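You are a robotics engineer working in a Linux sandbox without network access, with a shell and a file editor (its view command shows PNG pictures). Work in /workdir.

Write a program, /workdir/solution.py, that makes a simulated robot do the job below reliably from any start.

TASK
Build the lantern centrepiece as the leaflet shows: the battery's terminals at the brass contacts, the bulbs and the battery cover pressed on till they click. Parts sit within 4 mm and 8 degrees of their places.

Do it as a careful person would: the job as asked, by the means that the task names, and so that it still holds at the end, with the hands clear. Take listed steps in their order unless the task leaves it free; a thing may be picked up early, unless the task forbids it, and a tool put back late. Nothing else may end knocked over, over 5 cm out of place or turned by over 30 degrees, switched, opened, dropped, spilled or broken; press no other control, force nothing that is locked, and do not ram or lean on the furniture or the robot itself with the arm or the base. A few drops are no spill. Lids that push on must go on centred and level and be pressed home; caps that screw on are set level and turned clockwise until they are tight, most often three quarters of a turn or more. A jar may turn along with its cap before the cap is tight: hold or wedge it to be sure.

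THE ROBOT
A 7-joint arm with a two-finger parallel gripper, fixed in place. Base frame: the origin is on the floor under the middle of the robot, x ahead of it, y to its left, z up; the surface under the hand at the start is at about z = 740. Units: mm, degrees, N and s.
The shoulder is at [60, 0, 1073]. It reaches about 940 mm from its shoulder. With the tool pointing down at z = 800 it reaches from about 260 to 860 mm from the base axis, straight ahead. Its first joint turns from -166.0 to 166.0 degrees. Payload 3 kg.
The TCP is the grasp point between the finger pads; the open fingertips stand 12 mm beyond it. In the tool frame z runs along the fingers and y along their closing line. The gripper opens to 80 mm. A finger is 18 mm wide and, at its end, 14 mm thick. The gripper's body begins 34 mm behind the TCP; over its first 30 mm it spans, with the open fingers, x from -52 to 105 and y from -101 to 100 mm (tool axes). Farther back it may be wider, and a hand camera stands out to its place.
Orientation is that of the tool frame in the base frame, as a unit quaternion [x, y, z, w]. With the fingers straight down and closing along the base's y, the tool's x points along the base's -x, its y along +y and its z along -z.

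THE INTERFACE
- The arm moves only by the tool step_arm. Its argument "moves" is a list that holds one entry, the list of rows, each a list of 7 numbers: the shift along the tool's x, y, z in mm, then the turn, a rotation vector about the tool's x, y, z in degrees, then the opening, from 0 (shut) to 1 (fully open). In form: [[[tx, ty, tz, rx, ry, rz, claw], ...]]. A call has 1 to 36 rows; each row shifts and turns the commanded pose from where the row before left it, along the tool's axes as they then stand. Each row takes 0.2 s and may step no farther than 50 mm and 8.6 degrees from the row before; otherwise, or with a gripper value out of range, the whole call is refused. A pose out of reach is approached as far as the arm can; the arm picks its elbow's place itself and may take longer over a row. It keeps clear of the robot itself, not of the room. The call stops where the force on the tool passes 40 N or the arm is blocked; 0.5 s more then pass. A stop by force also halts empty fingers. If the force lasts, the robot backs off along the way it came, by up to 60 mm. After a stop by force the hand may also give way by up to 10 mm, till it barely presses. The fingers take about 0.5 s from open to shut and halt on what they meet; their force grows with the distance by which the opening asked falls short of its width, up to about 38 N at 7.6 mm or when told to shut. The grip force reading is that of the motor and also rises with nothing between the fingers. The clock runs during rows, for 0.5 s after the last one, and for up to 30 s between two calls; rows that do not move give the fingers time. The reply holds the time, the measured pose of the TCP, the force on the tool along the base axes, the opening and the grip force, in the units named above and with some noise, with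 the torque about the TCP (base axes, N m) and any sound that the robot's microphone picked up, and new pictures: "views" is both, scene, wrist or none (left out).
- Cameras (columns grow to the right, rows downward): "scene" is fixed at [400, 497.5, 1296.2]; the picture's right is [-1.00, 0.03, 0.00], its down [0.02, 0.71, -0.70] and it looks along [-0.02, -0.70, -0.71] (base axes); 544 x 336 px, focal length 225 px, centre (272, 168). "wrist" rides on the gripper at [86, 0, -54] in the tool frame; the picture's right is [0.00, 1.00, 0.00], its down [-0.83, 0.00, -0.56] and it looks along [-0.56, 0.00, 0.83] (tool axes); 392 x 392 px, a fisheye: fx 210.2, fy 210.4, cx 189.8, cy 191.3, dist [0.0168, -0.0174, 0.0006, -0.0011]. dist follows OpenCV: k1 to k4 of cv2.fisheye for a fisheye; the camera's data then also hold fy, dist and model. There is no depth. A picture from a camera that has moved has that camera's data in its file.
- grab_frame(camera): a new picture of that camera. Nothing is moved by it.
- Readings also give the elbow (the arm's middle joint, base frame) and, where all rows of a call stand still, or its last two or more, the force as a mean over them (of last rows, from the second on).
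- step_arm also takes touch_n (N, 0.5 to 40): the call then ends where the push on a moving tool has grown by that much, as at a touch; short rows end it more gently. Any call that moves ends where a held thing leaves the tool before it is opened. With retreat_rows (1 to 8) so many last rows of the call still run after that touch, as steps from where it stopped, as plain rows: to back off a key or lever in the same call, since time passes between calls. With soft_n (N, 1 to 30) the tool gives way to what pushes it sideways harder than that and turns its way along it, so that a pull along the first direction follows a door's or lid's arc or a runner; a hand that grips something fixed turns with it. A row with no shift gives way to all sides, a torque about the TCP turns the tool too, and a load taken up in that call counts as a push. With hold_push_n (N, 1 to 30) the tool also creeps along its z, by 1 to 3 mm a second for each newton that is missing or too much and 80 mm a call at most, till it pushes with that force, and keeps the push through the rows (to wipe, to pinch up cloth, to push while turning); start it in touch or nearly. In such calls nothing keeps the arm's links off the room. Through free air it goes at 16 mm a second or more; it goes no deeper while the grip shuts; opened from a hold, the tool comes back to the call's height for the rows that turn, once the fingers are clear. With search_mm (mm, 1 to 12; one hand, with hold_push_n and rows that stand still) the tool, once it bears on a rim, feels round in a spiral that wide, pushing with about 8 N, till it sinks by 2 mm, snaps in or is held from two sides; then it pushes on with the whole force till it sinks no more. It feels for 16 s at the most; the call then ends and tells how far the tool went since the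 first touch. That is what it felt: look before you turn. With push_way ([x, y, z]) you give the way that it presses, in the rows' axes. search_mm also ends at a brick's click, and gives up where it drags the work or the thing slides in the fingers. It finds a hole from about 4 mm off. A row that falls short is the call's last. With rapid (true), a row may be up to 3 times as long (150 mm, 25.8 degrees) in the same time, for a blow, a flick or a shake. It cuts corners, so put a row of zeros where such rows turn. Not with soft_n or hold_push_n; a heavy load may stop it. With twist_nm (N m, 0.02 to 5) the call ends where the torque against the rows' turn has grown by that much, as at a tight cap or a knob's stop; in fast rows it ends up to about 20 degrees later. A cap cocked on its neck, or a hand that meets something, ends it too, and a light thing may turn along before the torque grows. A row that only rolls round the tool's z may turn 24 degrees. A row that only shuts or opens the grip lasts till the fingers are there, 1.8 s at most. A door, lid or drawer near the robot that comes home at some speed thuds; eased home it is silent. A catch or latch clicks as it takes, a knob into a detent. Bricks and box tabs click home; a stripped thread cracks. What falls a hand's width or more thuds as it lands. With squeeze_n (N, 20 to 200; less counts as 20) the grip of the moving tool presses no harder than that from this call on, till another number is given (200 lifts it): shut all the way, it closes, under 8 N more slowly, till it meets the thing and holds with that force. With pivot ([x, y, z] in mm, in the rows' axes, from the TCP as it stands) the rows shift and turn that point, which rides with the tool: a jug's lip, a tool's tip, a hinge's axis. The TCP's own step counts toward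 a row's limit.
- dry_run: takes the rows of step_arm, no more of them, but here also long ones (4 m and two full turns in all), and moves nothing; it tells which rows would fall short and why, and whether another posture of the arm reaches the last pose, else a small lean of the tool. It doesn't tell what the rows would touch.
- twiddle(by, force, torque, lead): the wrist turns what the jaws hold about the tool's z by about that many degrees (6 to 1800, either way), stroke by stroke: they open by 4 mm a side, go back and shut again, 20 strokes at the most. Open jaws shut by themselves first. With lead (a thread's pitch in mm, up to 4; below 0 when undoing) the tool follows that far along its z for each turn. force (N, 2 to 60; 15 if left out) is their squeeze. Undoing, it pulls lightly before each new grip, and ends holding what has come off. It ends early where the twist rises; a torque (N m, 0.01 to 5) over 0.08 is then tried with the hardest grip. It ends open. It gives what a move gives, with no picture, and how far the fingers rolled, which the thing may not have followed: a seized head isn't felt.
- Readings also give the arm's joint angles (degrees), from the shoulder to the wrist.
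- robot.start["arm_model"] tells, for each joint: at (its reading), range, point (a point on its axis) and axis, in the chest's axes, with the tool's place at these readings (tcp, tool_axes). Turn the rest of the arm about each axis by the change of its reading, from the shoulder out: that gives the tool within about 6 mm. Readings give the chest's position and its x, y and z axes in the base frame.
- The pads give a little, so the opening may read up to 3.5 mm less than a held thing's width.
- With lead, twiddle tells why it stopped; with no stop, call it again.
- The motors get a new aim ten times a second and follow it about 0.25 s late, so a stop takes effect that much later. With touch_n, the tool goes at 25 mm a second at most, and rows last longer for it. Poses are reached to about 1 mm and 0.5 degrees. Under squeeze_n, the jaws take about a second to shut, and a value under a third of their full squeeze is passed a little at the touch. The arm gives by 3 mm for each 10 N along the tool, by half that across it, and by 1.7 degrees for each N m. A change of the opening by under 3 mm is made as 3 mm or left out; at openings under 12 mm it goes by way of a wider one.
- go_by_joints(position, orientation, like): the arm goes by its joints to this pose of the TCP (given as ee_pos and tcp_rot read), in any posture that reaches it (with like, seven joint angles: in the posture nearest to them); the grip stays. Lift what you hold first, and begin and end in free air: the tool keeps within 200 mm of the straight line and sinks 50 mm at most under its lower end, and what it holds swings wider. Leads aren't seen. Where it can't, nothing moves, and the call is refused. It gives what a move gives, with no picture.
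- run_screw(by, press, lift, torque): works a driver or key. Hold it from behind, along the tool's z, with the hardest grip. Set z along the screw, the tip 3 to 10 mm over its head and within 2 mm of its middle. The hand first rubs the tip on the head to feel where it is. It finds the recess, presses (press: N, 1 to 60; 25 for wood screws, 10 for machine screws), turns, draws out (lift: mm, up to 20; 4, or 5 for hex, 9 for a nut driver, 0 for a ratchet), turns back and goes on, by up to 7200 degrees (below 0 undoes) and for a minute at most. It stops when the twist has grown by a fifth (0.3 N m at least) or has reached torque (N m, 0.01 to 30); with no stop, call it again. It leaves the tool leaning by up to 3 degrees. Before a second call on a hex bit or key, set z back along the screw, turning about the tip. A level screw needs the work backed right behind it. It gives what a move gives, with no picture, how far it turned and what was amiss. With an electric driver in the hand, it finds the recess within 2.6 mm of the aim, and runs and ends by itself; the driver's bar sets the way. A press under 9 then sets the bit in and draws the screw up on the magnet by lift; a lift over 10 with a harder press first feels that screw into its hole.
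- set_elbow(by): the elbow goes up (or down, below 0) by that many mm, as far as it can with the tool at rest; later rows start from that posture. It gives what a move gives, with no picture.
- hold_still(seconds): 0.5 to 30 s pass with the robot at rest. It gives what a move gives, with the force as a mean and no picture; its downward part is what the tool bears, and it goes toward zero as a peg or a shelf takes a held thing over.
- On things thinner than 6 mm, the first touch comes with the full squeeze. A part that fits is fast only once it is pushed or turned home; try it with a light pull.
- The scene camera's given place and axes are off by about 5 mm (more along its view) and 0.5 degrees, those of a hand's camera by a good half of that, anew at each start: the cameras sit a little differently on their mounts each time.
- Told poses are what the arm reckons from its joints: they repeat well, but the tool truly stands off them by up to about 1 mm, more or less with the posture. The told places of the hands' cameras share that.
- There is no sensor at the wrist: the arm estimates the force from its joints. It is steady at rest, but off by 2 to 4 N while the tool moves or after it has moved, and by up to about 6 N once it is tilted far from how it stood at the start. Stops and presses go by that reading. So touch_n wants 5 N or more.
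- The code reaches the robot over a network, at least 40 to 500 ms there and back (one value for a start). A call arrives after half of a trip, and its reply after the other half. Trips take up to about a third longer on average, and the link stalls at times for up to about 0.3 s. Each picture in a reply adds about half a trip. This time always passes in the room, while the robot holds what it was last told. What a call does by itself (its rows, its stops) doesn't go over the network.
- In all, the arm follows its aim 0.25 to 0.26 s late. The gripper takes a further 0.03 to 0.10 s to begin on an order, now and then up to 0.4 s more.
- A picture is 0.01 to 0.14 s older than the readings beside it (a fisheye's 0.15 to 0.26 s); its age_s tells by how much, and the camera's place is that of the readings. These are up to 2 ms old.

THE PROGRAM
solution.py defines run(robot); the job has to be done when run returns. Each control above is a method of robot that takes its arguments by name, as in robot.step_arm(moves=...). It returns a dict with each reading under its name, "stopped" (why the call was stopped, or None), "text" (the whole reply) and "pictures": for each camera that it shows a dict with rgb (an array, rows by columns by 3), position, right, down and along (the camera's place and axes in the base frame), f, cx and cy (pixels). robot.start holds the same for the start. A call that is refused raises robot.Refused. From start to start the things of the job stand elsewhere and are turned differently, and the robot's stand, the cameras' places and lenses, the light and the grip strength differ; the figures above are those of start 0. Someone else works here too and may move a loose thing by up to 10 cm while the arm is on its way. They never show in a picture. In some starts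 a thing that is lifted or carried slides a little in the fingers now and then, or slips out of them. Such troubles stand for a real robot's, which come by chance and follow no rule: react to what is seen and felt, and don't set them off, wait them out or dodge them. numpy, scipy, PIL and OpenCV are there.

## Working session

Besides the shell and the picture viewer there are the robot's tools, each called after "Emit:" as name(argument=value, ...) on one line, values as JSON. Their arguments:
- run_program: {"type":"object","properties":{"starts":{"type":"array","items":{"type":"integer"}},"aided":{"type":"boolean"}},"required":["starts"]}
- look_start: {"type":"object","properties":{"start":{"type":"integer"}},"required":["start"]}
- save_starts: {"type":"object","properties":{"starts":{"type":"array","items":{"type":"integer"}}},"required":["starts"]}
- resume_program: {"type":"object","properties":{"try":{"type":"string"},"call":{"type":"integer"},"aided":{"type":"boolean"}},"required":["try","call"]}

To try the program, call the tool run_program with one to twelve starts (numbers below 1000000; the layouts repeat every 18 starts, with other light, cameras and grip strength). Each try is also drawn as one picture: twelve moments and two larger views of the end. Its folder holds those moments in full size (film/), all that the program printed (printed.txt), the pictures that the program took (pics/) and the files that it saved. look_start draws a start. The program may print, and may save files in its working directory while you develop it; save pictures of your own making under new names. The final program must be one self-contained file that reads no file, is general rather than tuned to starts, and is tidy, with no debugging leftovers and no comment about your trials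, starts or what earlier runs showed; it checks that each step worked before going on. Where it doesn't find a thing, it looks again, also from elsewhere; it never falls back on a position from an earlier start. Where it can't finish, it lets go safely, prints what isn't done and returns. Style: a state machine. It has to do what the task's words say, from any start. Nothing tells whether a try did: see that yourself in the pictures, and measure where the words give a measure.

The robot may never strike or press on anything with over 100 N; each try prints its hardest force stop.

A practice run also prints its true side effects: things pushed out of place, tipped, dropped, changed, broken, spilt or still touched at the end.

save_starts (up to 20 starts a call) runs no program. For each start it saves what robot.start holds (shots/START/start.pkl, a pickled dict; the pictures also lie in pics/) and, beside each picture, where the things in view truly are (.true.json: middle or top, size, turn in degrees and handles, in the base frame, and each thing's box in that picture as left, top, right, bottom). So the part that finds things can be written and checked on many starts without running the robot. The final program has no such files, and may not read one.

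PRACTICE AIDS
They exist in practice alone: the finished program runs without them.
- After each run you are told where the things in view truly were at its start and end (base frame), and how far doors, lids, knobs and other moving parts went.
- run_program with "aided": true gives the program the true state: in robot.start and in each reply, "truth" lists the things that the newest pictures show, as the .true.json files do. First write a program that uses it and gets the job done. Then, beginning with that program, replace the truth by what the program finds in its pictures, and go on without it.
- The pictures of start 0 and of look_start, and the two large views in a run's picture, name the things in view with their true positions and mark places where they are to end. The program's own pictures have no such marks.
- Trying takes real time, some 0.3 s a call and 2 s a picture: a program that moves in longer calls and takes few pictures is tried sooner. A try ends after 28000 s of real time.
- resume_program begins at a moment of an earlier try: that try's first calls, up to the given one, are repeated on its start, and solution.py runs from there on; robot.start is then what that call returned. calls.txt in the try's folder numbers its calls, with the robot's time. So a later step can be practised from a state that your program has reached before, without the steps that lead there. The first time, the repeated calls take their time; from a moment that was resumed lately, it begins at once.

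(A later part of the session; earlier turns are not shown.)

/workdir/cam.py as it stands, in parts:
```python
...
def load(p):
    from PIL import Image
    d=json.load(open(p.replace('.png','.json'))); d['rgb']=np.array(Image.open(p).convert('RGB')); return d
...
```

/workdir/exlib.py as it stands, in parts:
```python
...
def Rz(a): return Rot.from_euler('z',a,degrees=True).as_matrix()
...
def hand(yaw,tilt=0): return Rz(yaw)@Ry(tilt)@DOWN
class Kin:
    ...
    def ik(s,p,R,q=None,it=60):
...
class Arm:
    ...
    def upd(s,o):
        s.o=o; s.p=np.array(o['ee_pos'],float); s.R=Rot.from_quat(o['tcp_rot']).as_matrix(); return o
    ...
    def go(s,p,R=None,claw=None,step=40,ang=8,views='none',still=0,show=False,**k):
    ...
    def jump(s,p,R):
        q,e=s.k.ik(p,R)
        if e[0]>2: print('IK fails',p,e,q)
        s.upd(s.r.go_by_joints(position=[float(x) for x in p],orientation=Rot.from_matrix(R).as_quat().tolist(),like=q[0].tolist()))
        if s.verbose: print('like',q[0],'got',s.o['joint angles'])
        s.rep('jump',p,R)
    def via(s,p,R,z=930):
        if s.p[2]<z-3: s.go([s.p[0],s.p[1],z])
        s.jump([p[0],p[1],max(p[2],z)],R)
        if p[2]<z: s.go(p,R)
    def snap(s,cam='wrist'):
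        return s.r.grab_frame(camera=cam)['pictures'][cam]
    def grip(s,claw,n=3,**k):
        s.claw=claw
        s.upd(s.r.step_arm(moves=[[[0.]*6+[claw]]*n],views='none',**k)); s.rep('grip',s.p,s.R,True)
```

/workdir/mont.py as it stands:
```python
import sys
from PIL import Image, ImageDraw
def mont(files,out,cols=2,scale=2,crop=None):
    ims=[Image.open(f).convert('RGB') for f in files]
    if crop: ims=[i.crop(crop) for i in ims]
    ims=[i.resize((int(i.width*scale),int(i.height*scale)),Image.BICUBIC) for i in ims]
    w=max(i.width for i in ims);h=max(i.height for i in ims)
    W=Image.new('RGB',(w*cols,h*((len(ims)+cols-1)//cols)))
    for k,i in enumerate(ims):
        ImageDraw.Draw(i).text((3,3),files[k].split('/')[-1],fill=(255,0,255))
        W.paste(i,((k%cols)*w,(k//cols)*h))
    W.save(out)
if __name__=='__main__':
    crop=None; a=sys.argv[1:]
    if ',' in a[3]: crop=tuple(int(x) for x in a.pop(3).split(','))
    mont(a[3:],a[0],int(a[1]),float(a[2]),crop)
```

View /workdir/v/m.png

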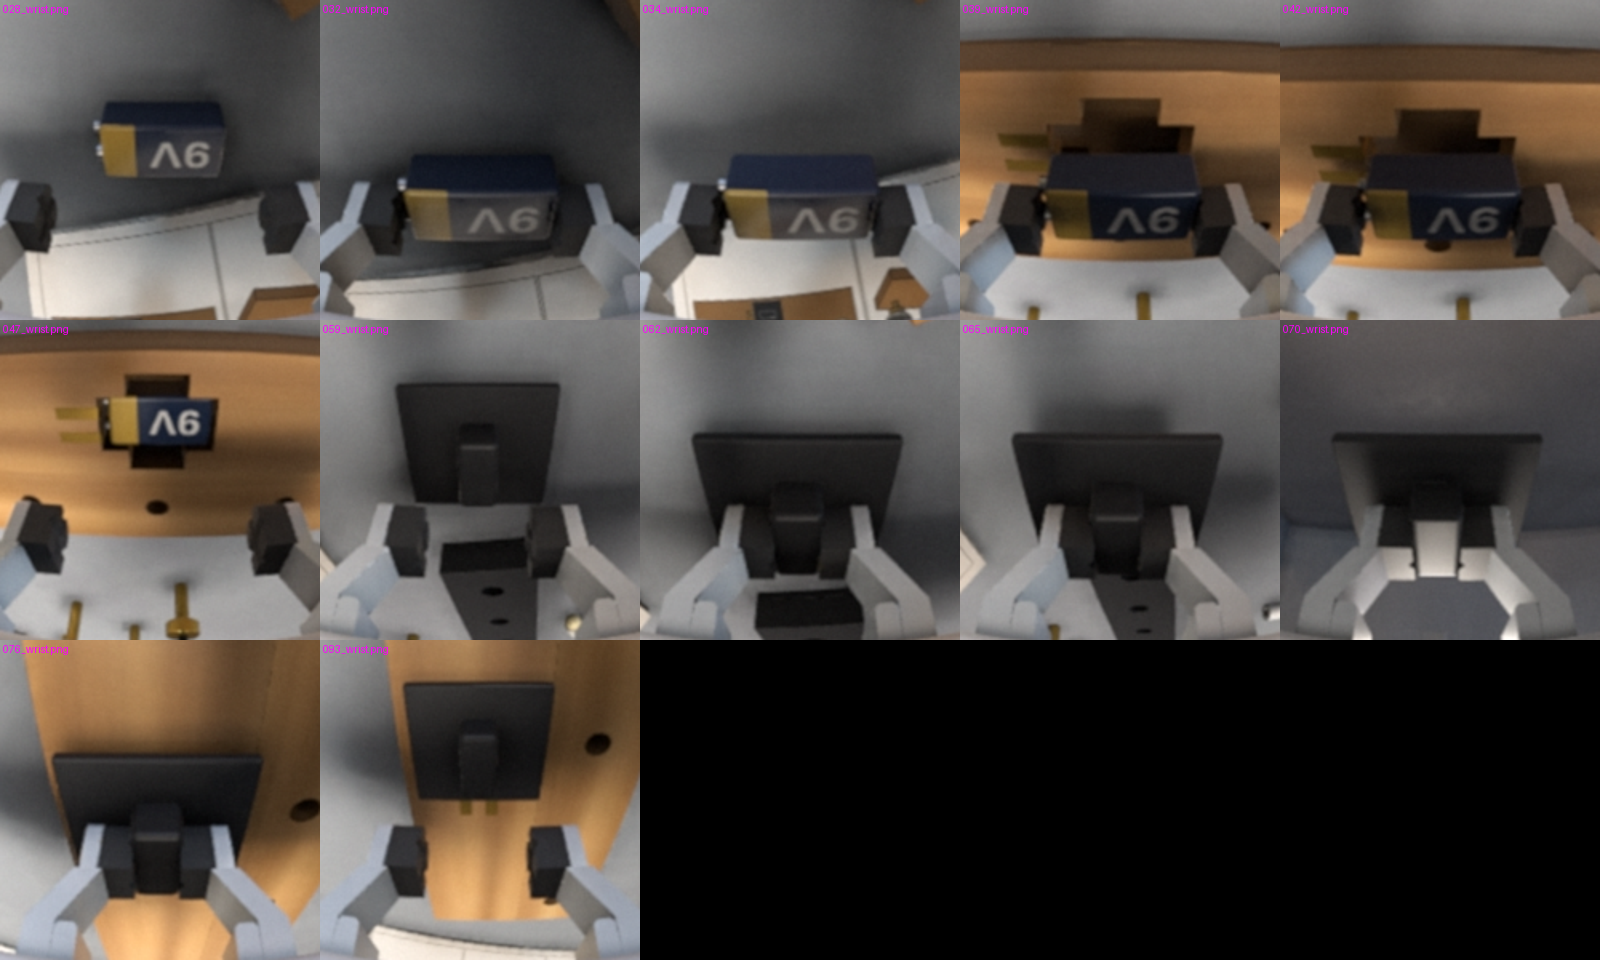

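View /workdir/v/m2.png

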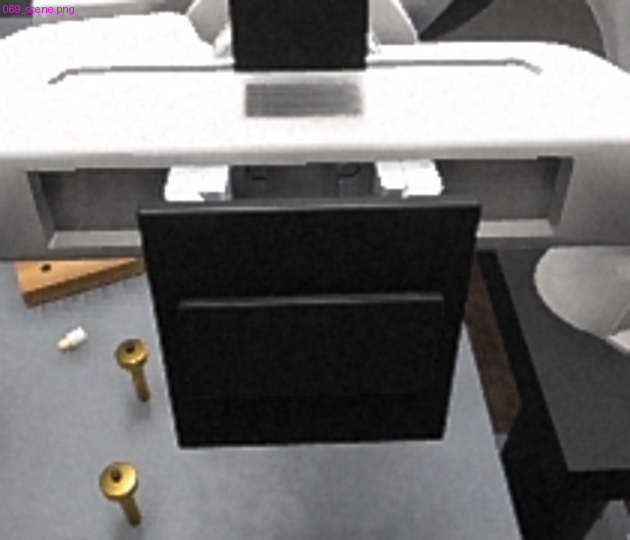

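```bash
cd /workdir; cat > ex4.py <<'E'
FC=np.array([552.4,-107.3,0]); FY=21.67
def F(x,y,z): return FC+Rz(FY)@[x,y,0]+[0,0,z]
def raw(a,rows,**k):
    a.upd(a.r.step_arm(moves=[[[float(x) for x in r] for r in rows]],views='none',**k)); return a.o
def run(robot):
    a=Arm(robot)
    R=hand(0); a.via([539.9,247.2,850],R); a.grip(.6,1)
    def pr(t): print(t,a.p,Rot.from_matrix(a.R@R.T).as_rotvec(degrees=True))
    for d in (2,-2,2,-2,2,-2,.01,.01,.1,-.1,.3,-.3): raw(a,[[0,0,d,0,0,0,.6]]); pr(d)
    for i in range(3): raw(a,[[0,0,5,0,0,0,.6],[0,0,-5,0,0,0,.6]]); pr('ab')
    a.via([539.9,247.2,850],R,z=850); a.go([539.9,247.2,811],R,step=15,show=True); a.snap(); a.grip(0,1,squeeze_n=20); a.snap(); a.grip(0,1,squeeze_n=200);  a.go([539.9,247.2,850],R,show=True); a.snap()
    R=hand(FY); H=F(70,30.5,0); a.via(H+[0,0,845],R); a.snap()
    o=a.go(H+[0,0,825],R,step=2,touch_n=6,show=True); print(o['stopped']); a.snap()
    o=raw(a,[[0]*7]*3,hold_push_n=10,search_mm=3); print(o['text']); a.snap()
    a.grip(.6,1); a.go(H+[0,0,870],R); a.snap()
    # bulb: dome towards yaw 164
    B=np.array([598,290,748.]); ax=Rz(164)@[1,0,0]
    for R in (hand(164,45),hand(-16,-45)): print(a.k.ik(B,R))
    a.grip(.45,1)
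    B=np.array([631,60,748.]); ax=Rz(38)@[1,0,0]; R=hand(38,45)
    p=B-ax*4+[0,0,8]
    a.via(p+[0,0,30],R); a.snap(); a.go(p,R,step=10,show=True); a.snap(); a.grip(0,1); a.snap(); a.go(p+[0,0,60],R,show=True); a.snap()
    rel=a.R.T@(B-ax*14.5+[0,0,60]-a.p); print('base in tool',rel)
    R=hand(FY-90,-45); top=748+83
    p=H+[0,0,top+3]-R@rel
    a.via(p+[0,0,20],R); a.snap(); a.go(p,R,step=10,show=True); a.snap()
    o=a.go(p-[0,0,12],R,step=1.5,touch_n=6,show=True); a.snap()
    o=raw(a,[[0]*7]*3,hold_push_n=25,search_mm=3,push_way=(R.T@[0,0,-1]).tolist()); print(o['text']); a.snap()
    a.grip(.45,1); a.go(a.p+[0,0,50],R); a.snap()
    a.grip(1,1); R=hand(0); a.via([491.1,-441.7,765],R); a.snap(); a.grip(0,1,squeeze_n=20); a.snap(); a.go([491.1,-441.7,800],R,show=True); a.snap()
    R=hand(FY); a.via(H+[0,0,885],R); a.snap(); a.go(H+[0,0,840],R,step=3,touch_n=6,show=True); a.snap(); a.grip(1,1); a.go(H+[0,0,920],R); a.snap()
E
cat exlib.py ex4.py > solution.py
```

```text
(no output)
```

Emit:
run_program(starts=[0])

```text
start 0: the program ran to its end; ended at 138 s after 79 calls; force stops 0; side effects: none; picture: runs/007_start0/film.png
truly, at the start (base frame, mm): oak centrepiece foot middle [552.0, -107.0, 754.0], turned 22.0 degrees; short stem middle [471.0, 43.0, 769.0], turned 165.0 degrees; small white lantern middle [668.0, -479.0, 763.0], turned 95.0 degrees; medium stem middle [548.0, 126.0, 781.0], turned 84.0 degrees; small yellow lantern middle [527.0, -299.0, 763.0], turned 146.0 degrees; long stem middle [806.0, 295.0, 794.0], turned -37.0 degrees; small red lantern middle [615.0, -321.0, 763.0], turned 90.0 degrees; medium stem middle [540.0, 247.0, 781.0], turned -90.0 degrees; small yellow lantern middle [786.0, -304.0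, 763.0], turned 155.0 degrees; short stem middle [475.0, 159.0, 769.0], turned -131.0 degrees; small white lantern middle [491.0, -442.0, 763.0], turned -42.0 degrees; block battery middle [775.0, -148.0, 748.0], turned -107.0 degrees; lantern bulb middle [631.0, 60.0, 748.0], turned 38.0 degrees; lantern bulb middle [598.0, 290.0, 748.0], turned 164.0 degrees; lantern bulb middle [450.0, 366.0, 748.0], turned 177.0 degrees; lantern bulb middle [663.0, 267.0, 748.0], turned -72.0 degrees
truly, at the end (base frame, mm): oak centrepiece foot middle [552.0, -107.0, 754.0], turned 22.0 degrees; short stem middle [471.0, 43.0, 769.0], turned 165.0 degrees; small white lantern middle [668.0, -479.0, 763.0], turned 95.0 degrees; medium stem middle [548.0, 126.0, 781.0], turned 84.0 degrees; small yellow lantern middle [527.0, -299.0, 763.0], turned 146.0 degrees; long stem middle [806.0, 295.0, 794.0], turned -37.0 degrees; small red lantern middle [615.0, -321.0, 763.0], turned 90.0 degrees; medium stem middle [606.0, -53.0, 789.0], turned -59.0 degrees; small yellow lantern middle [786.0, -304.0, 763.0], turned 155.0 degrees; short stem middle [475.0, 159.0, 769.0], turned -131.0 degrees; small white lantern middle [605.0, -53.0, 846.0], turned -22.0 degrees; block battery middle [775.0, -148.0, 748.0], turned -107.0 degrees; lantern bulb middle [598.0, 290.0, 748.0], turned 164.0 degrees; lantern bulb middle [450.0, 366.0, 748.0], turned 177.0 degrees; lantern bulb middle [663.0, 267.0, 748.0], turned -72.0 degrees; lantern bulb middle [799.0, 356.0, 748.0], turned 64.0 degrees
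8 ['mean force: [-0.79, -0.32, 0.2]']
go [606.  -50.1 866.1] err [-0.19  3.01 -3.9 ] ang 0.9 F [-0.6, -1.0, -1.3] gap 48.4 0.0 None t 62.0 []
(array([[  85.69,   65.27,  -50.02,  123.64,   -0.5 ,   -8.43, -100.09]]), array([0.]))
(array([[ 85.75,  65.35, -49.24, 123.59,   4.17,  -8.41,  75.71]]), array([0.]))
grip [606.2 -50.2 866.2] err [0. 0. 0.] ang 0.0 F [-1.0, -1.2, -1.1] gap 36.4 0.0 None t 63.9 ['mean force: [-0.98, -1.24, -1.05]']
go [627.4  57.3 755.6] err [-0.45 -0.24 -0.4 ] ang 0.2 F [2.9, -1.5, 1.8] gap 36.4 0.0 None t 71.5 []
grip [627.5  57.4 755.8] err [0. 0. 0.] ang 0.0 F [2.9, -1.5, 1.9] gap 15.1 37.9 None t 73.3 ['mean force: [2.81, -1.49, 1.75]']
go [627.5  57.8 816.4] err [-0.35  0.26  0.4 ] ang 0.2 F [2.1, -1.9, 2.2] gap 15.1 37.9 None t 75.2 []
base in tool [ 1.38 -0.45 13.29]
IK fails [np.float64(603.4986750439737), np.float64(-45.1132875793022), 930] [51.31] [[ 15.92  10.88 -12.33 132.06 -67.08  44.35 116.  ]]
go [602.6 -45.1 844.2] err [-0.9   0.01 -0.17] ang 0.2 F [-0.6, 0.1, 1.7] gap 15.0 37.8 None t 84.9 []
go [603.8 -45.2 838.2] err [ 0.3  -0.09  5.83] ang 0.3 F [-1.8, -0.4, 3.6] gap 15.0 38.0 stopped in row 7: the force on the tool changed by t 87.8 []
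time_s: 105.8
ee_pos: [606.3, -45.9, 838.2]
tcp_rot: [0.525, 0.761, -0.219, 0.313]
wrist_force: [-2.0, 1.1, 9.2]
mean force: [-1.26, -1.07, 9.16]
torque: [-0.21, 0.2, -0.11]
finger_gap: 15.0
grip_force: 38.1
joint angles: [70.2, 53.2, -62.6, 134.7, 1.6, 14.1, 88.5]
elbow: [221.9, 234.8, 1232.0]
joints allow a turn about the tool's z of: [80.0, -340.0]
the tool went since the first touch: [2.6, -0.5, 0.4]
chest position: [-0.2, 0.0, 1072.9]
chest axes: [[1.0, 0.0, 0.0002], [0.0, 1.0, 0.0], [-0.0002, 0.0, 1.0]]
grip [606.1 -45.8 838.3] err [0. 0. 0.] ang 0.0 F [-0.8, -0.2, -1.2] gap 36.0 0.0 None t 108.2 ['mean force: [-0.83, -0.33, -0.8]']
grip [605.6 -46.4 885.9] err [0. 0. 0.] ang 0.0 F [-2.0, -0.6, 0.3] gap 80.0 0.0 None t 111.3 ['mean force: [-1.91, -0.52, 0.24]']
grip [ 491.6 -441.7  765.6] err [0. 0. 0.] ang 0.0 F [0.2, -0.1, -0.3] gap 49.9 17.7 None t 122.5 ['mean force: [-0.25, -0.01, -0.52]']
go [ 491.  -441.5  800.3] err [-0.1  0.2  0.3] ang 0.3 F [-1.0, -3.0, 0.7] gap 49.9 18.0 None t 124.1 []
go [606.5 -53.5 847.8] err [ 0.31 -0.39  7.8 ] ang 0.2 F [0.1, -1.5, 0.2] gap 49.6 17.1 stopped in row 16: the force on the tool changed b t 134.6 []
grip [605.6 -53.1 848.1] err [0. 0. 0.] ang 0.0 F [-0.9, -1.4, 0.1] gap 79.6 0.0 None t 136.4 ['mean force: [-0.65, -1.51, 0.1]']
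```

```bash
cd /workdir; head -42 runs/007_start0/printed.txt | grep -vE "^(chest|elbow|joint|torque|tcp_rot|grip_force)" | sed "s/\['mean.*//" | cut -c1-260; P=runs/007_start0/pics; python3 mont.py v/m.png 7 1.4 110,100,270,330 $(ls $P/*wrist.png | tail -n +2)
```

```text
grip [539.6 246.7 849.7] err [0. 0. 0.] ang 0.0 F [-0.2, -0.6, 1.0] gap 48.0 0.1 None t 6.0 
2 [539.6 246.6 848.3] [ 0.   -0.11  0.11]
-2 [539.5 246.5 849.9] [ 0.   -0.11  0.11]
2 [539.8 246.6 847.6] [ 0.   -0.11  0.11]
-2 [539.5 246.4 850.2] [ 0.   -0.11  0.11]
2 [539.8 246.6 847.7] [ 0.   -0.11  0.11]
-2 [539.5 246.4 850. ] [ 0.   -0.11  0.11]
0.01 [539.5 246.5 849.8] [ 0.   -0.11  0.11]
0.01 [539.5 246.5 849.9] [ 0.   -0.11  0.11]
0.1 [539.5 246.5 849.8] [ 0.   -0.11  0.11]
-0.1 [539.5 246.5 849.9] [ 0.   -0.11  0.11]
0.3 [539.5 246.4 849.9] [ 0.   -0.11  0.11]
-0.3 [539.5 246.4 849.9] [ 0.   -0.11  0.11]
ab [539.4 246.4 849.9] [ 0.   -0.11  0.11]
ab [539.5 246.4 850.3] [ 0.   -0.11  0.11]
ab [539.4 246.3 849.9] [ 0.   -0.11  0.11]
go [539.8 246.7 811.3] err [-0.1 -0.5  0.3] ang 0.2 F [-1.9, -1.4, 0.7] gap 48.0 0.1 None t 25.4 []
grip [539.9 246.7 811.5] err [0. 0. 0.] ang 0.0 F [-2.1, -1.3, 0.5] gap 27.0 18.1 None t 28.1 
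grip [539.9 246.7 811.5] err [0. 0. 0.] ang 0.0 F [-2.0, -1.2, 0.5] gap 26.7 36.8 None t 29.7 
go [539.7 247.  849.7] err [-0.2 -0.2 -0.3] ang 0.6 F [0.6, -1.9, -1.2] gap 26.7 36.6 None t 30.8 []
go [605.9 -52.9 825.4] err [-0.29  0.21  0.4 ] ang 0.2 F [-1.5, -0.4, 1.7] gap 26.7 36.1 None t 40.3 []
None
time_s: 58.5
ee_pos: [606.3, -51.9, 817.3]
wrist_force: [-1.6, -5.4, 9.4]
mean force: [-0.81, -1.58, 8.45]
finger_gap: 26.6
the tool went since the first touch: [0.2, 1.2, -2.2]
grip [606.1 -52.  817.2] err [0. 0. 0.] ang 0.0 F [-0.8, -0.4, -0.2] gap 48.4 0.1 None t 60.8 
go [606.  -50.1 866.1] err [-0.19  3.01 -3.9 ] ang 0.9 F [-0.6, -1.0, -1.3] gap 48.4 0.0 None t 62.0 []
(array([[  85.69,   65.27,  -50.02,  123.64,   -0.5 ,   -8.43, -100.09]]), array([0.]))
(array([[ 85.75,  65.35, -49.24, 123.59,   4.17,  -8.41,  75.71]]), array([0.]))
grip [606.2 -50.2 866.2] err [0. 0. 0.] ang 0.0 F [-1.0, -1.2, -1.1] gap 36.4 0.0 None t 63.9 
go [627.4  57.3 755.6] err [-0.45 -0.24 -0.4 ] ang 0.2 F [2.9, -1.5, 1.8] gap 36.4 0.0 None t 71.5 []
```

View /workdir/v/m.png

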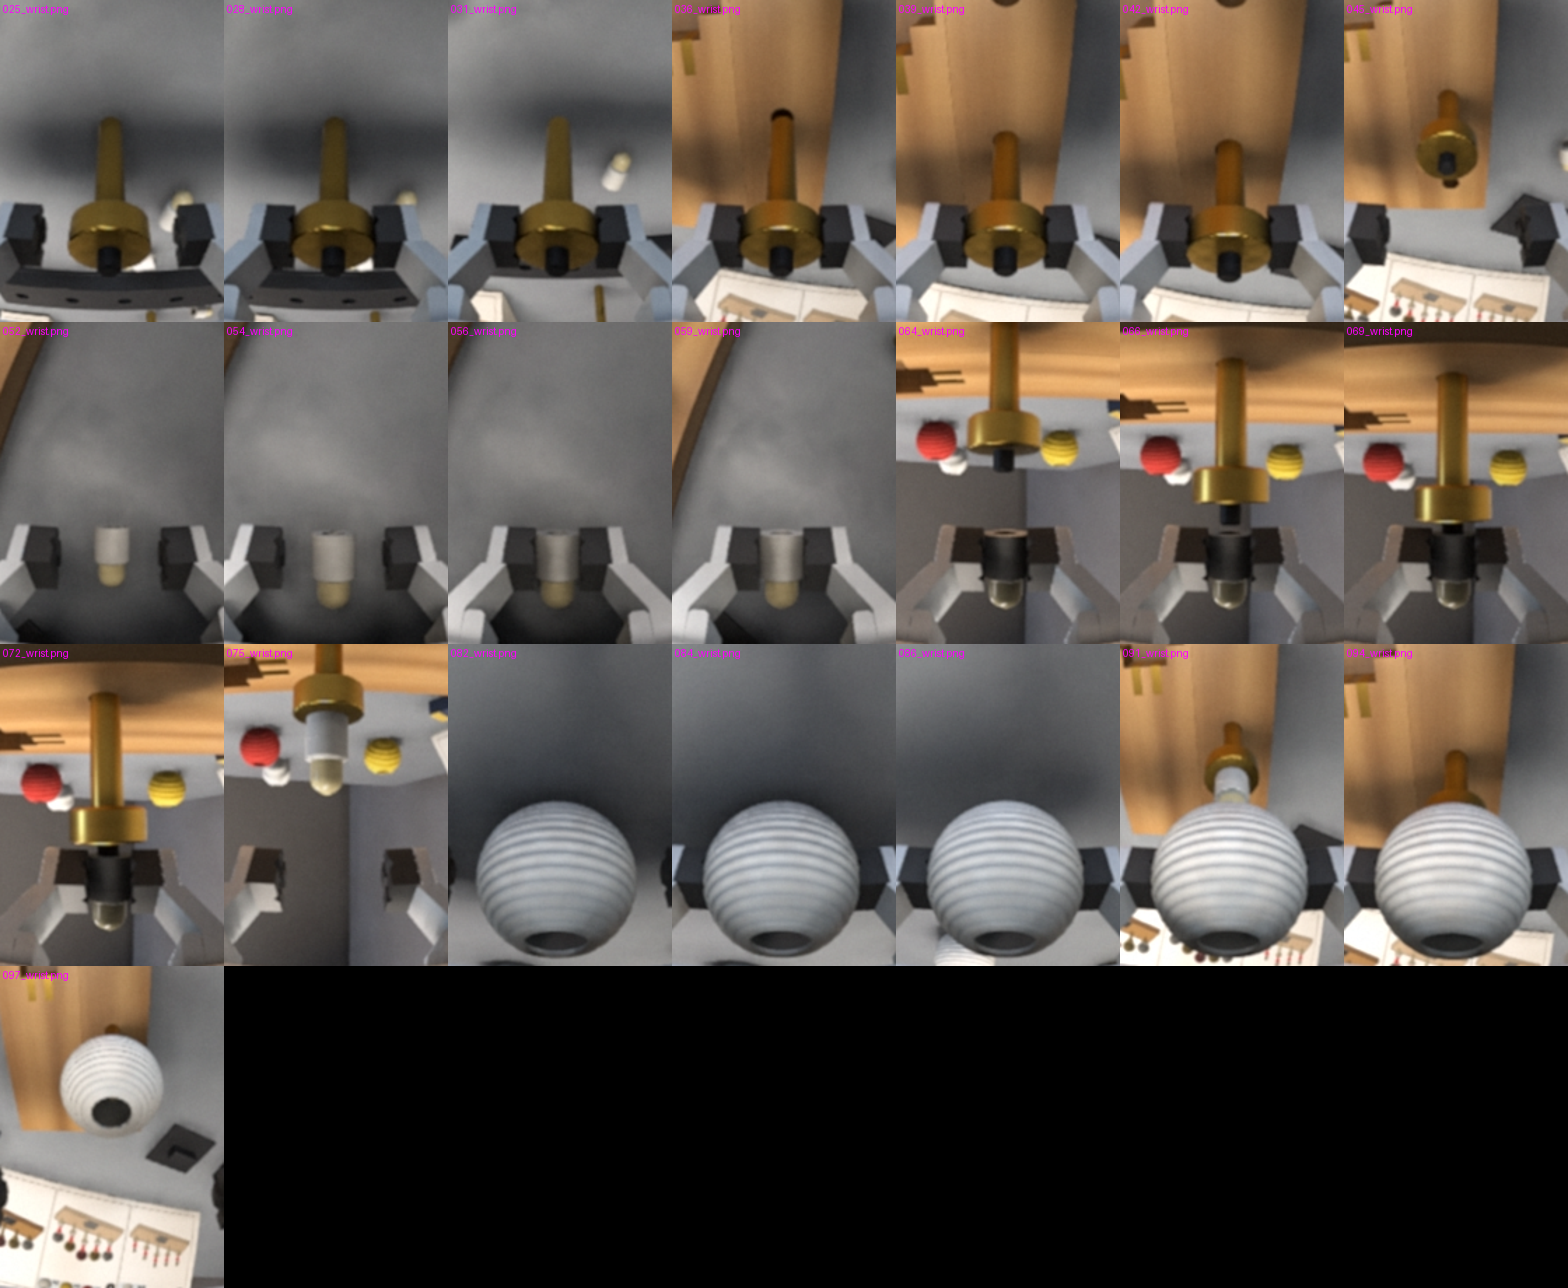

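```bash
cd /workdir; cat > ex5.py <<'E'
def run(robot):
    a=Arm(robot); T={}
    def snap():
        o=robot.grab_frame(camera='wrist'); log.append(dict(p=a.p.tolist(),q=a.o['tcp_rot'],gap=a.o['finger_gap'],j=a.o['joint angles']))
        tr=o.get('truth'); 
        if isinstance(tr,dict): tr=tr.get('things',tr)
        for t in tr or []: T[t['name']+str(t['centre'])]=t
    log=[]
    for r,z,tilt,azs in ((470,1000,10,(-90,-60,-30,0,30,60)),(690,1030,0,(48,24,0,-24,-48,-72))):
        for az in azs:
            a.jump(np.array([60,0,z])+Rz(az)@[r,0,0],hand(az,tilt)); snap()
    f=[t for t in T.values() if 'foot' in t['name']][0]; C=np.array(f['centre'])+[0,0,14.]; az=np.degrees(np.arctan2(C[1],C[0]-60))
    for yaw,tilt,d,h in [(0,0,50,150),(80,20,10,130),(170,0,50,150),(-90,20,10,130)]:
        a.jump(C+Rz(az+yaw)@[d,0,h],hand(az+yaw,tilt)); snap()
    a.jump(C+[0,0,150],hand(az)); 
    json.dump(dict(truth=list(T.values()),log=log),open('data.json','w'))
E
cat exlib.py ex5.py > solution.py
```

```text
(no output)
```

Emit:
run_program(starts=[18,19,20,21,22,23], aided=true)

```text
start 18: the program ran to its end; ended at 44 s after 33 calls; force stops 0; side effects: none; picture: runs/008_start18/film.png
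truly, at the start (base frame, mm): oak centrepiece foot middle [552.0, -107.0, 754.0], turned 22.0 degrees; short stem middle [470.0, 43.0, 769.0], turned 165.0 degrees; small white lantern middle [669.0, -479.0, 763.0], turned 95.0 degrees; medium stem middle [548.0, 126.0, 781.0], turned 84.0 degrees; small yellow lantern middle [528.0, -299.0, 763.0], turned 146.0 degrees; long stem middle [806.0, 295.0, 794.0], turned -37.0 degrees; small red lantern middle [615.0, -321.0, 763.0], turned 90.0 degrees; medium stem middle [540.0, 247.0, 781.0], turned -90.0 degrees; small yellow lantern middle [786.0, -303.0, 763.0], turned 155.0 degrees; short stem middle [474.0, 159.0, 769.0], turned -131.0 degrees; small white lantern middle [491.0, -442.0, 763.0], turned -42.0 degrees; block battery middle [775.0, -148.0, 748.0], turned -107.0 degrees; lantern bulb middle [631.0, 60.0, 748.0], turned 38.0 degrees; lantern bulb middle [598.0, 290.0, 748.0], turned 164.0 degrees; lantern bulb middle [450.0, 366.0, 748.0], turned 177.0 degrees; lantern bulb middle [663.0, 268.0, 748.0], turned -72.0 degrees
truly, at the end (base frame, mm): oak centrepiece foot middle [552.0, -107.0, 754.0], turned 22.0 degrees; short stem middle [470.0, 43.0, 769.0], turned 165.0 degrees; small white lantern middle [669.0, -479.0, 763.0], turned 95.0 degrees; medium stem middle [548.0, 126.0, 781.0], turned 84.0 degrees; small yellow lantern middle [528.0, -299.0, 763.0], turned 146.0 degrees; long stem middle [806.0, 295.0, 794.0], turned -37.0 degrees; small red lantern middle [615.0, -321.0, 763.0], turned 90.0 degrees; medium stem middle [540.0, 247.0, 781.0], turned -90.0 degrees; small yellow lantern middle [786.0, -303.0, 763.0], turned 155.0 degrees; short stem middle [474.0, 159.0, 769.0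], turned -131.0 degrees; small white lantern middle [491.0, -442.0, 763.0], turned -42.0 degrees; block battery middle [775.0, -148.0, 748.0], turned -107.0 degrees; lantern bulb middle [631.0, 60.0, 748.0], turned 38.0 degrees; lantern bulb middle [598.0, 290.0, 748.0], turned 164.0 degrees; lantern bulb middle [663.0, 268.0, 748.0], turned -72.0 degrees; lantern bulb middle [799.0, 356.0, 748.0], turned 64.0 degrees

start 19: the program ran to its end; ended at 45 s after 33 calls; force stops 0; side effects: none; picture: runs/008_start19/film.png
truly, at the start (base frame, mm): oak centrepiece foot middle [597.0, 66.0, 754.0], turned -92.0 degrees; short stem middle [549.0, 276.0, 769.0], turned -105.0 degrees; small white lantern middle [738.0, -287.0, 763.0], turned 17.0 degrees; medium stem middle [706.0, -7.0, 781.0], turned -62.0 degrees; small yellow lantern middle [493.0, -202.0, 763.0], turned 14.0 degrees; long stem middle [648.0, 482.0, 794.0], turned 137.0 degrees; small red lantern middle [658.0, -167.0, 763.0], turned 67.0 degrees; medium stem middle [664.0, 423.0, 781.0], turned -165.0 degrees; small yellow lantern middle [937.0, -166.0, 763.0], turned 59.0 degrees; short stem middle [492.0, 36.0, 769.0], turned 27.0 degrees; small white lantern middle [496.0, -370.0, 763.0], turned -151.0 degrees; block battery middle [755.0, -88.0, 748.0], turned -84.0 degrees; lantern bulb middle [501.0, 212.0, 748.0], turned 142.0 degrees; lantern bulb middle [392.0, 246.0, 748.0], turned 113.0 degrees; lantern bulb middle [622.0, 292.0, 748.0], turned 123.0 degrees; lantern bulb middle [600.0, 415.0, 748.0], turned 49.0 degrees
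truly, at the end (base frame, mm): oak centrepiece foot middle [597.0, 66.0, 754.0], turned -92.0 degrees; short stem middle [549.0, 276.0, 769.0], turned -105.0 degrees; small white lantern middle [738.0, -287.0, 763.0], turned 17.0 degrees; medium stem middle [706.0, -7.0, 781.0], turned -62.0 degrees; small yellow lantern middle [493.0, -202.0, 763.0], turned 14.0 degrees; long stem middle [648.0, 482.0, 794.0], turned 137.0 degrees; small red lantern middle [658.0, -167.0, 763.0], turned 67.0 degrees; medium stem middle [664.0, 423.0, 781.0], turned -165.0 degrees; small yellow lantern middle [937.0, -166.0, 763.0], turned 59.0 degrees; short stem middle [492.0, 36.0, 769.0], turned 27.0 degrees; small white lantern middle [496.0, -370.0, 763.0], turned -151.0 degrees; block battery middle [755.0, -88.0, 748.0], turned -84.0 degrees; lantern bulb middle [501.0, 212.0, 748.0], turned 142.0 degrees; lantern bulb middle [392.0, 246.0, 748.0], turned 113.0 degrees; lantern bulb middle [569.0, 329.0, 748.0], turned 28.0 degrees; lantern bulb middle [622.0, 292.0, 748.0], turned 123.0 degrees

start 20: the program ran to its end; ended at 51 s after 33 calls; force stops 0; side effects: none; picture: runs/008_start20/film.png
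truly, at the start (base frame, mm): oak centrepiece foot middle [465.0, 115.0, 754.0], turned 176.0 degrees; short stem middle [676.0, 282.0, 769.0], turned -126.0 degrees; small white lantern middle [649.0, -253.0, 763.0], turned -128.0 degrees; medium stem middle [733.0, 296.0, 781.0], turned 179.0 degrees; small yellow lantern middle [525.0, -28.0, 763.0], turned 180.0 degrees; long stem middle [518.0, 611.0, 794.0], turned -114.0 degrees; small red lantern middle [600.0, -55.0, 763.0], turned 90.0 degrees; medium stem middle [819.0, 443.0, 781.0], turned 178.0 degrees; small yellow lantern middle [674.0, -136.0, 763.0], turned -60.0 degrees; short stem middle [517.0, 243.0, 769.0], turned -139.0 degrees; small white lantern middle [447.0, -225.0, 763.0], turned 38.0 degrees; block battery middle [727.0, 18.0, 748.0], turned 2.0 degrees; lantern bulb middle [609.0, 239.0, 748.0], turned 20.0 degrees; lantern bulb middle [432.0, 373.0, 748.0], turned 26.0 degrees; lantern bulb middle [496.0, 457.0, 748.0], turned 19.0 degrees; lantern bulb middle [572.0, 343.0, 748.0], turned -165.0 degrees
truly, at the end (base frame, mm): oak centrepiece foot middle [465.0, 115.0, 754.0], turned 176.0 degrees; short stem middle [676.0, 282.0, 769.0], turned -126.0 degrees; small white lantern middle [649.0, -253.0, 763.0], turned -128.0 degrees; medium stem middle [733.0, 296.0, 781.0], turned 179.0 degrees; small yellow lantern middle [525.0, -28.0, 763.0], turned 180.0 degrees; long stem middle [518.0, 611.0, 794.0], turned -114.0 degrees; small red lantern middle [600.0, -55.0, 763.0], turned 90.0 degrees; medium stem middle [819.0, 443.0, 781.0], turned 178.0 degrees; small yellow lantern middle [674.0, -136.0, 763.0], turned -60.0 degrees; short stem middle [517.0, 243.0, 769.0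], turned -139.0 degrees; small white lantern middle [447.0, -225.0, 763.0], turned 38.0 degrees; block battery middle [727.0, 18.0, 748.0], turned 2.0 degrees; lantern bulb middle [609.0, 239.0, 748.0], turned 20.0 degrees; lantern bulb middle [432.0, 373.0, 748.0], turned 26.0 degrees; lantern bulb middle [496.0, 457.0, 748.0], turned 19.0 degrees; lantern bulb middle [572.0, 343.0, 748.0], turned -165.0 degrees

start 21: the program ran to its end; ended at 48 s after 33 calls; force stops 0; side effects: none; picture: runs/008_start21/film.png
truly, at the start (base frame, mm): oak centrepiece foot middle [605.0, 138.0, 754.0], turned -99.0 degrees; short stem middle [606.0, 575.0, 769.0], turned -60.0 degrees; small white lantern middle [810.0, -115.0, 763.0], turned -71.0 degrees; medium stem middle [753.0, 134.0, 781.0], turned 22.0 degrees; small yellow lantern middle [610.0, -99.0, 763.0], turned -50.0 degrees; long stem middle [712.0, 581.0, 794.0], turned -128.0 degrees; small red lantern middle [696.0, -126.0, 763.0], turned -100.0 degrees; medium stem middle [759.0, 244.0, 781.0], turned 17.0 degrees; small yellow lantern middle [791.0, -258.0, 763.0], turned 39.0 degrees; short stem middle [842.0, 191.0, 769.0], turned 159.0 degrees; small white lantern middle [700.0, -303.0, 763.0], turned 48.0 degrees; block battery middle [853.0, 68.0, 748.0], turned 101.0 degrees; lantern bulb middle [480.0, 298.0, 748.0], turned -62.0 degrees; lantern bulb middle [593.0, 361.0, 748.0], turned 16.0 degrees; lantern bulb middle [625.0, 495.0, 748.0], turned -42.0 degrees; lantern bulb middle [684.0, 383.0, 748.0], turned -97.0 degrees
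truly, at the end (base frame, mm): oak centrepiece foot middle [605.0, 138.0, 754.0], turned -99.0 degrees; short stem middle [606.0, 575.0, 769.0], turned -60.0 degrees; small white lantern middle [810.0, -115.0, 763.0], turned -71.0 degrees; medium stem middle [753.0, 134.0, 781.0], turned 22.0 degrees; small yellow lantern middle [610.0, -99.0, 763.0], turned -50.0 degrees; long stem middle [712.0, 581.0, 794.0], turned -128.0 degrees; small red lantern middle [696.0, -126.0, 763.0], turned -100.0 degrees; medium stem middle [759.0, 244.0, 781.0], turned 17.0 degrees; small yellow lantern middle [791.0, -258.0, 763.0], turned 39.0 degrees; short stem middle [842.0, 191.0, 769.0], turned 159.0 degrees; small white lantern middle [700.0, -303.0, 763.0], turned 48.0 degrees; block battery middle [853.0, 68.0, 748.0], turned 101.0 degrees; lantern bulb middle [480.0, 298.0, 748.0], turned -62.0 degrees; lantern bulb middle [593.0, 361.0, 748.0], turned 16.0 degrees; lantern bulb middle [625.0, 495.0, 748.0], turned -42.0 degrees; lantern bulb middle [684.0, 383.0, 748.0], turned -97.0 degrees

start 22: the program ran to its end; ended at 50 s after 33 calls; force stops 0; side effects: none; picture: runs/008_start22/film.png
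truly, at the start (base frame, mm): oak centrepiece foot middle [442.0, 150.0, 754.0], turned -179.0 degrees; short stem middle [639.0, 320.0, 769.0], turned -59.0 degrees; small white lantern middle [557.0, -214.0, 763.0], turned -134.0 degrees; medium stem middle [617.0, 562.0, 781.0], turned 179.0 degrees; small yellow lantern middle [491.0, -49.0, 763.0], turned 36.0 degrees; long stem middle [426.0, 355.0, 794.0], turned -83.0 degrees; small red lantern middle [753.0, -99.0, 763.0], turned 107.0 degrees; medium stem middle [665.0, 385.0, 781.0], turned -136.0 degrees; small yellow lantern middle [722.0, -238.0, 763.0], turned 127.0 degrees; short stem middle [751.0, 119.0, 769.0], turned -24.0 degrees; small white lantern middle [351.0, -202.0, 763.0], turned -42.0 degrees; block battery middle [635.0, -58.0, 748.0], turned -134.0 degrees; lantern bulb middle [438.0, 259.0, 748.0], turned -74.0 degrees; lantern bulb middle [460.0, 408.0, 748.0], turned -29.0 degrees; lantern bulb middle [383.0, 434.0, 748.0], turned -161.0 degrees; lantern bulb middle [578.0, 467.0, 748.0], turned 170.0 degrees
truly, at the end (base frame, mm): oak centrepiece foot middle [442.0, 150.0, 754.0], turned -179.0 degrees; short stem middle [639.0, 320.0, 769.0], turned -59.0 degrees; small white lantern middle [557.0, -214.0, 763.0], turned -134.0 degrees; medium stem middle [617.0, 562.0, 781.0], turned 179.0 degrees; small yellow lantern middle [491.0, -49.0, 763.0], turned 36.0 degrees; long stem middle [426.0, 355.0, 794.0], turned -83.0 degrees; small red lantern middle [753.0, -99.0, 763.0], turned 107.0 degrees; medium stem middle [665.0, 385.0, 781.0], turned -136.0 degrees; small yellow lantern middle [722.0, -238.0, 763.0], turned 127.0 degrees; short stem middle [751.0, 119.0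, 769.0], turned -24.0 degrees; small white lantern middle [351.0, -202.0, 763.0], turned -42.0 degrees; block battery middle [635.0, -58.0, 748.0], turned -134.0 degrees; lantern bulb middle [438.0, 259.0, 748.0], turned -74.0 degrees; lantern bulb middle [460.0, 408.0, 748.0], turned -29.0 degrees; lantern bulb middle [383.0, 434.0, 748.0], turned -161.0 degrees; lantern bulb middle [580.0, 241.0, 754.0], turned 56.0 degrees

start 23: the program ran to its end; ended at 44 s after 33 calls; force stops 0; side effects: none; picture: runs/008_start23/film.png
truly, at the start (base frame, mm): oak centrepiece foot middle [541.0, 136.0, 754.0], turned -87.0 degrees; short stem middle [462.0, 404.0, 769.0], turned -8.0 degrees; small white lantern middle [560.0, -202.0, 763.0], turned 174.0 degrees; medium stem middle [556.0, 448.0, 781.0], turned -174.0 degrees; small yellow lantern middle [565.0, -99.0, 763.0], turned -108.0 degrees; long stem middle [799.0, 506.0, 794.0], turned 129.0 degrees; small red lantern middle [669.0, 12.0, 763.0], turned -177.0 degrees; medium stem middle [620.0, 551.0, 781.0], turned 11.0 degrees; small yellow lantern middle [806.0, -95.0, 763.0], turned -75.0 degrees; short stem middle [739.0, 285.0, 769.0], turned -43.0 degrees; small white lantern middle [652.0, -276.0, 763.0], turned -108.0 degrees; block battery middle [749.0, 16.0, 748.0], turned -17.0 degrees; lantern bulb middle [620.0, 383.0, 754.0], turned 91.0 degrees; lantern bulb middle [518.0, 517.0, 748.0], turned 12.0 degrees; lantern bulb middle [566.0, 627.0, 748.0], turned 85.0 degrees; lantern bulb middle [578.0, 372.0, 748.0], turned -176.0 degrees
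truly, at the end (base frame, mm): oak centrepiece foot middle [541.0, 136.0, 754.0], turned -87.0 degrees; short stem middle [462.0, 404.0, 769.0], turned -8.0 degrees; small white lantern middle [560.0, -202.0, 763.0], turned 174.0 degrees; medium stem middle [556.0, 448.0, 781.0], turned -174.0 degrees; small yellow lantern middle [565.0, -99.0, 763.0], turned -108.0 degrees; long stem middle [799.0, 506.0, 794.0], turned 129.0 degrees; small red lantern middle [669.0, 12.0, 763.0], turned -177.0 degrees; medium stem middle [620.0, 551.0, 781.0], turned 11.0 degrees; small yellow lantern middle [806.0, -95.0, 763.0], turned -75.0 degrees; short stem middle [739.0, 285.0, 769.0], turned -43.0 degrees; small white lantern middle [652.0, -276.0, 763.0], turned -108.0 degrees; block battery middle [749.0, 16.0, 748.0], turned -17.0 degrees; lantern bulb middle [620.0, 383.0, 754.0], turned 91.0 degrees; lantern bulb middle [518.0, 517.0, 748.0], turned 12.0 degrees; lantern bulb middle [566.0, 627.0, 748.0], turned 85.0 degrees; lantern bulb middle [578.0, 372.0, 748.0], turned -176.0 degrees
```

```bash
cd /workdir; ls runs; ls runs/*start18; python3 -c "
import json,glob
d=json.load(open(glob.glob('runs/*start18/data.json')[0]))
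print(len(d['truth']))
for t in d['truth']:
    if t['name'][:4] in ('batt','stem','leaf') or 'lantern' not in t['name'] and 'stem' not in t['name']: print(t)"
```

```text
002_start1
003_start0
004_start0
005_start0
006_start0
007_start0
008_start18
008_start19
008_start20
008_start21
008_start22
008_start23
calls.txt
data.json
film
film.png
pics
printed.txt
solution.py
20
{'name': 'oak centrepiece foot', 'centre': [552.0, -107.0, 754.0], 'size': [340.0, 115.0, 28.0], 'yaw': 22.0, 'tilt': 0, 'foot_top_z': [740.0, 768.0]}
{'name': 'block battery', 'centre': [775.0, -148.0, 748.0], 'size': [48.0, 26.0, 17.0], 'yaw': -107.0, 'tilt': 0, 'foot_top_z': [740.0, 757.0]}
{'name': 'battery cover', 'centre': [716.0, 75.0, 750.0], 'size': [60.0, 58.0, 20.0], 'yaw': -97.0, 'tilt': 0, 'foot_top_z': [740.0, 760.0]}
{'name': 'leaflet', 'centre': [922.0, -36.0, 873.0], 'size': [420.0, 193.0, 265.0], 'yaw': -88.0, 'tilt': 0, 'foot_top_z': [740.0, 1005.0]}
{'name': 'stem holder', 'centre': [720.0, 260.0, 750.0], 'size': [240.0, 50.0, 20.0], 'yaw': -90.0, 'tilt': 0, 'foot_top_z': [740.0, 760.0]}
```

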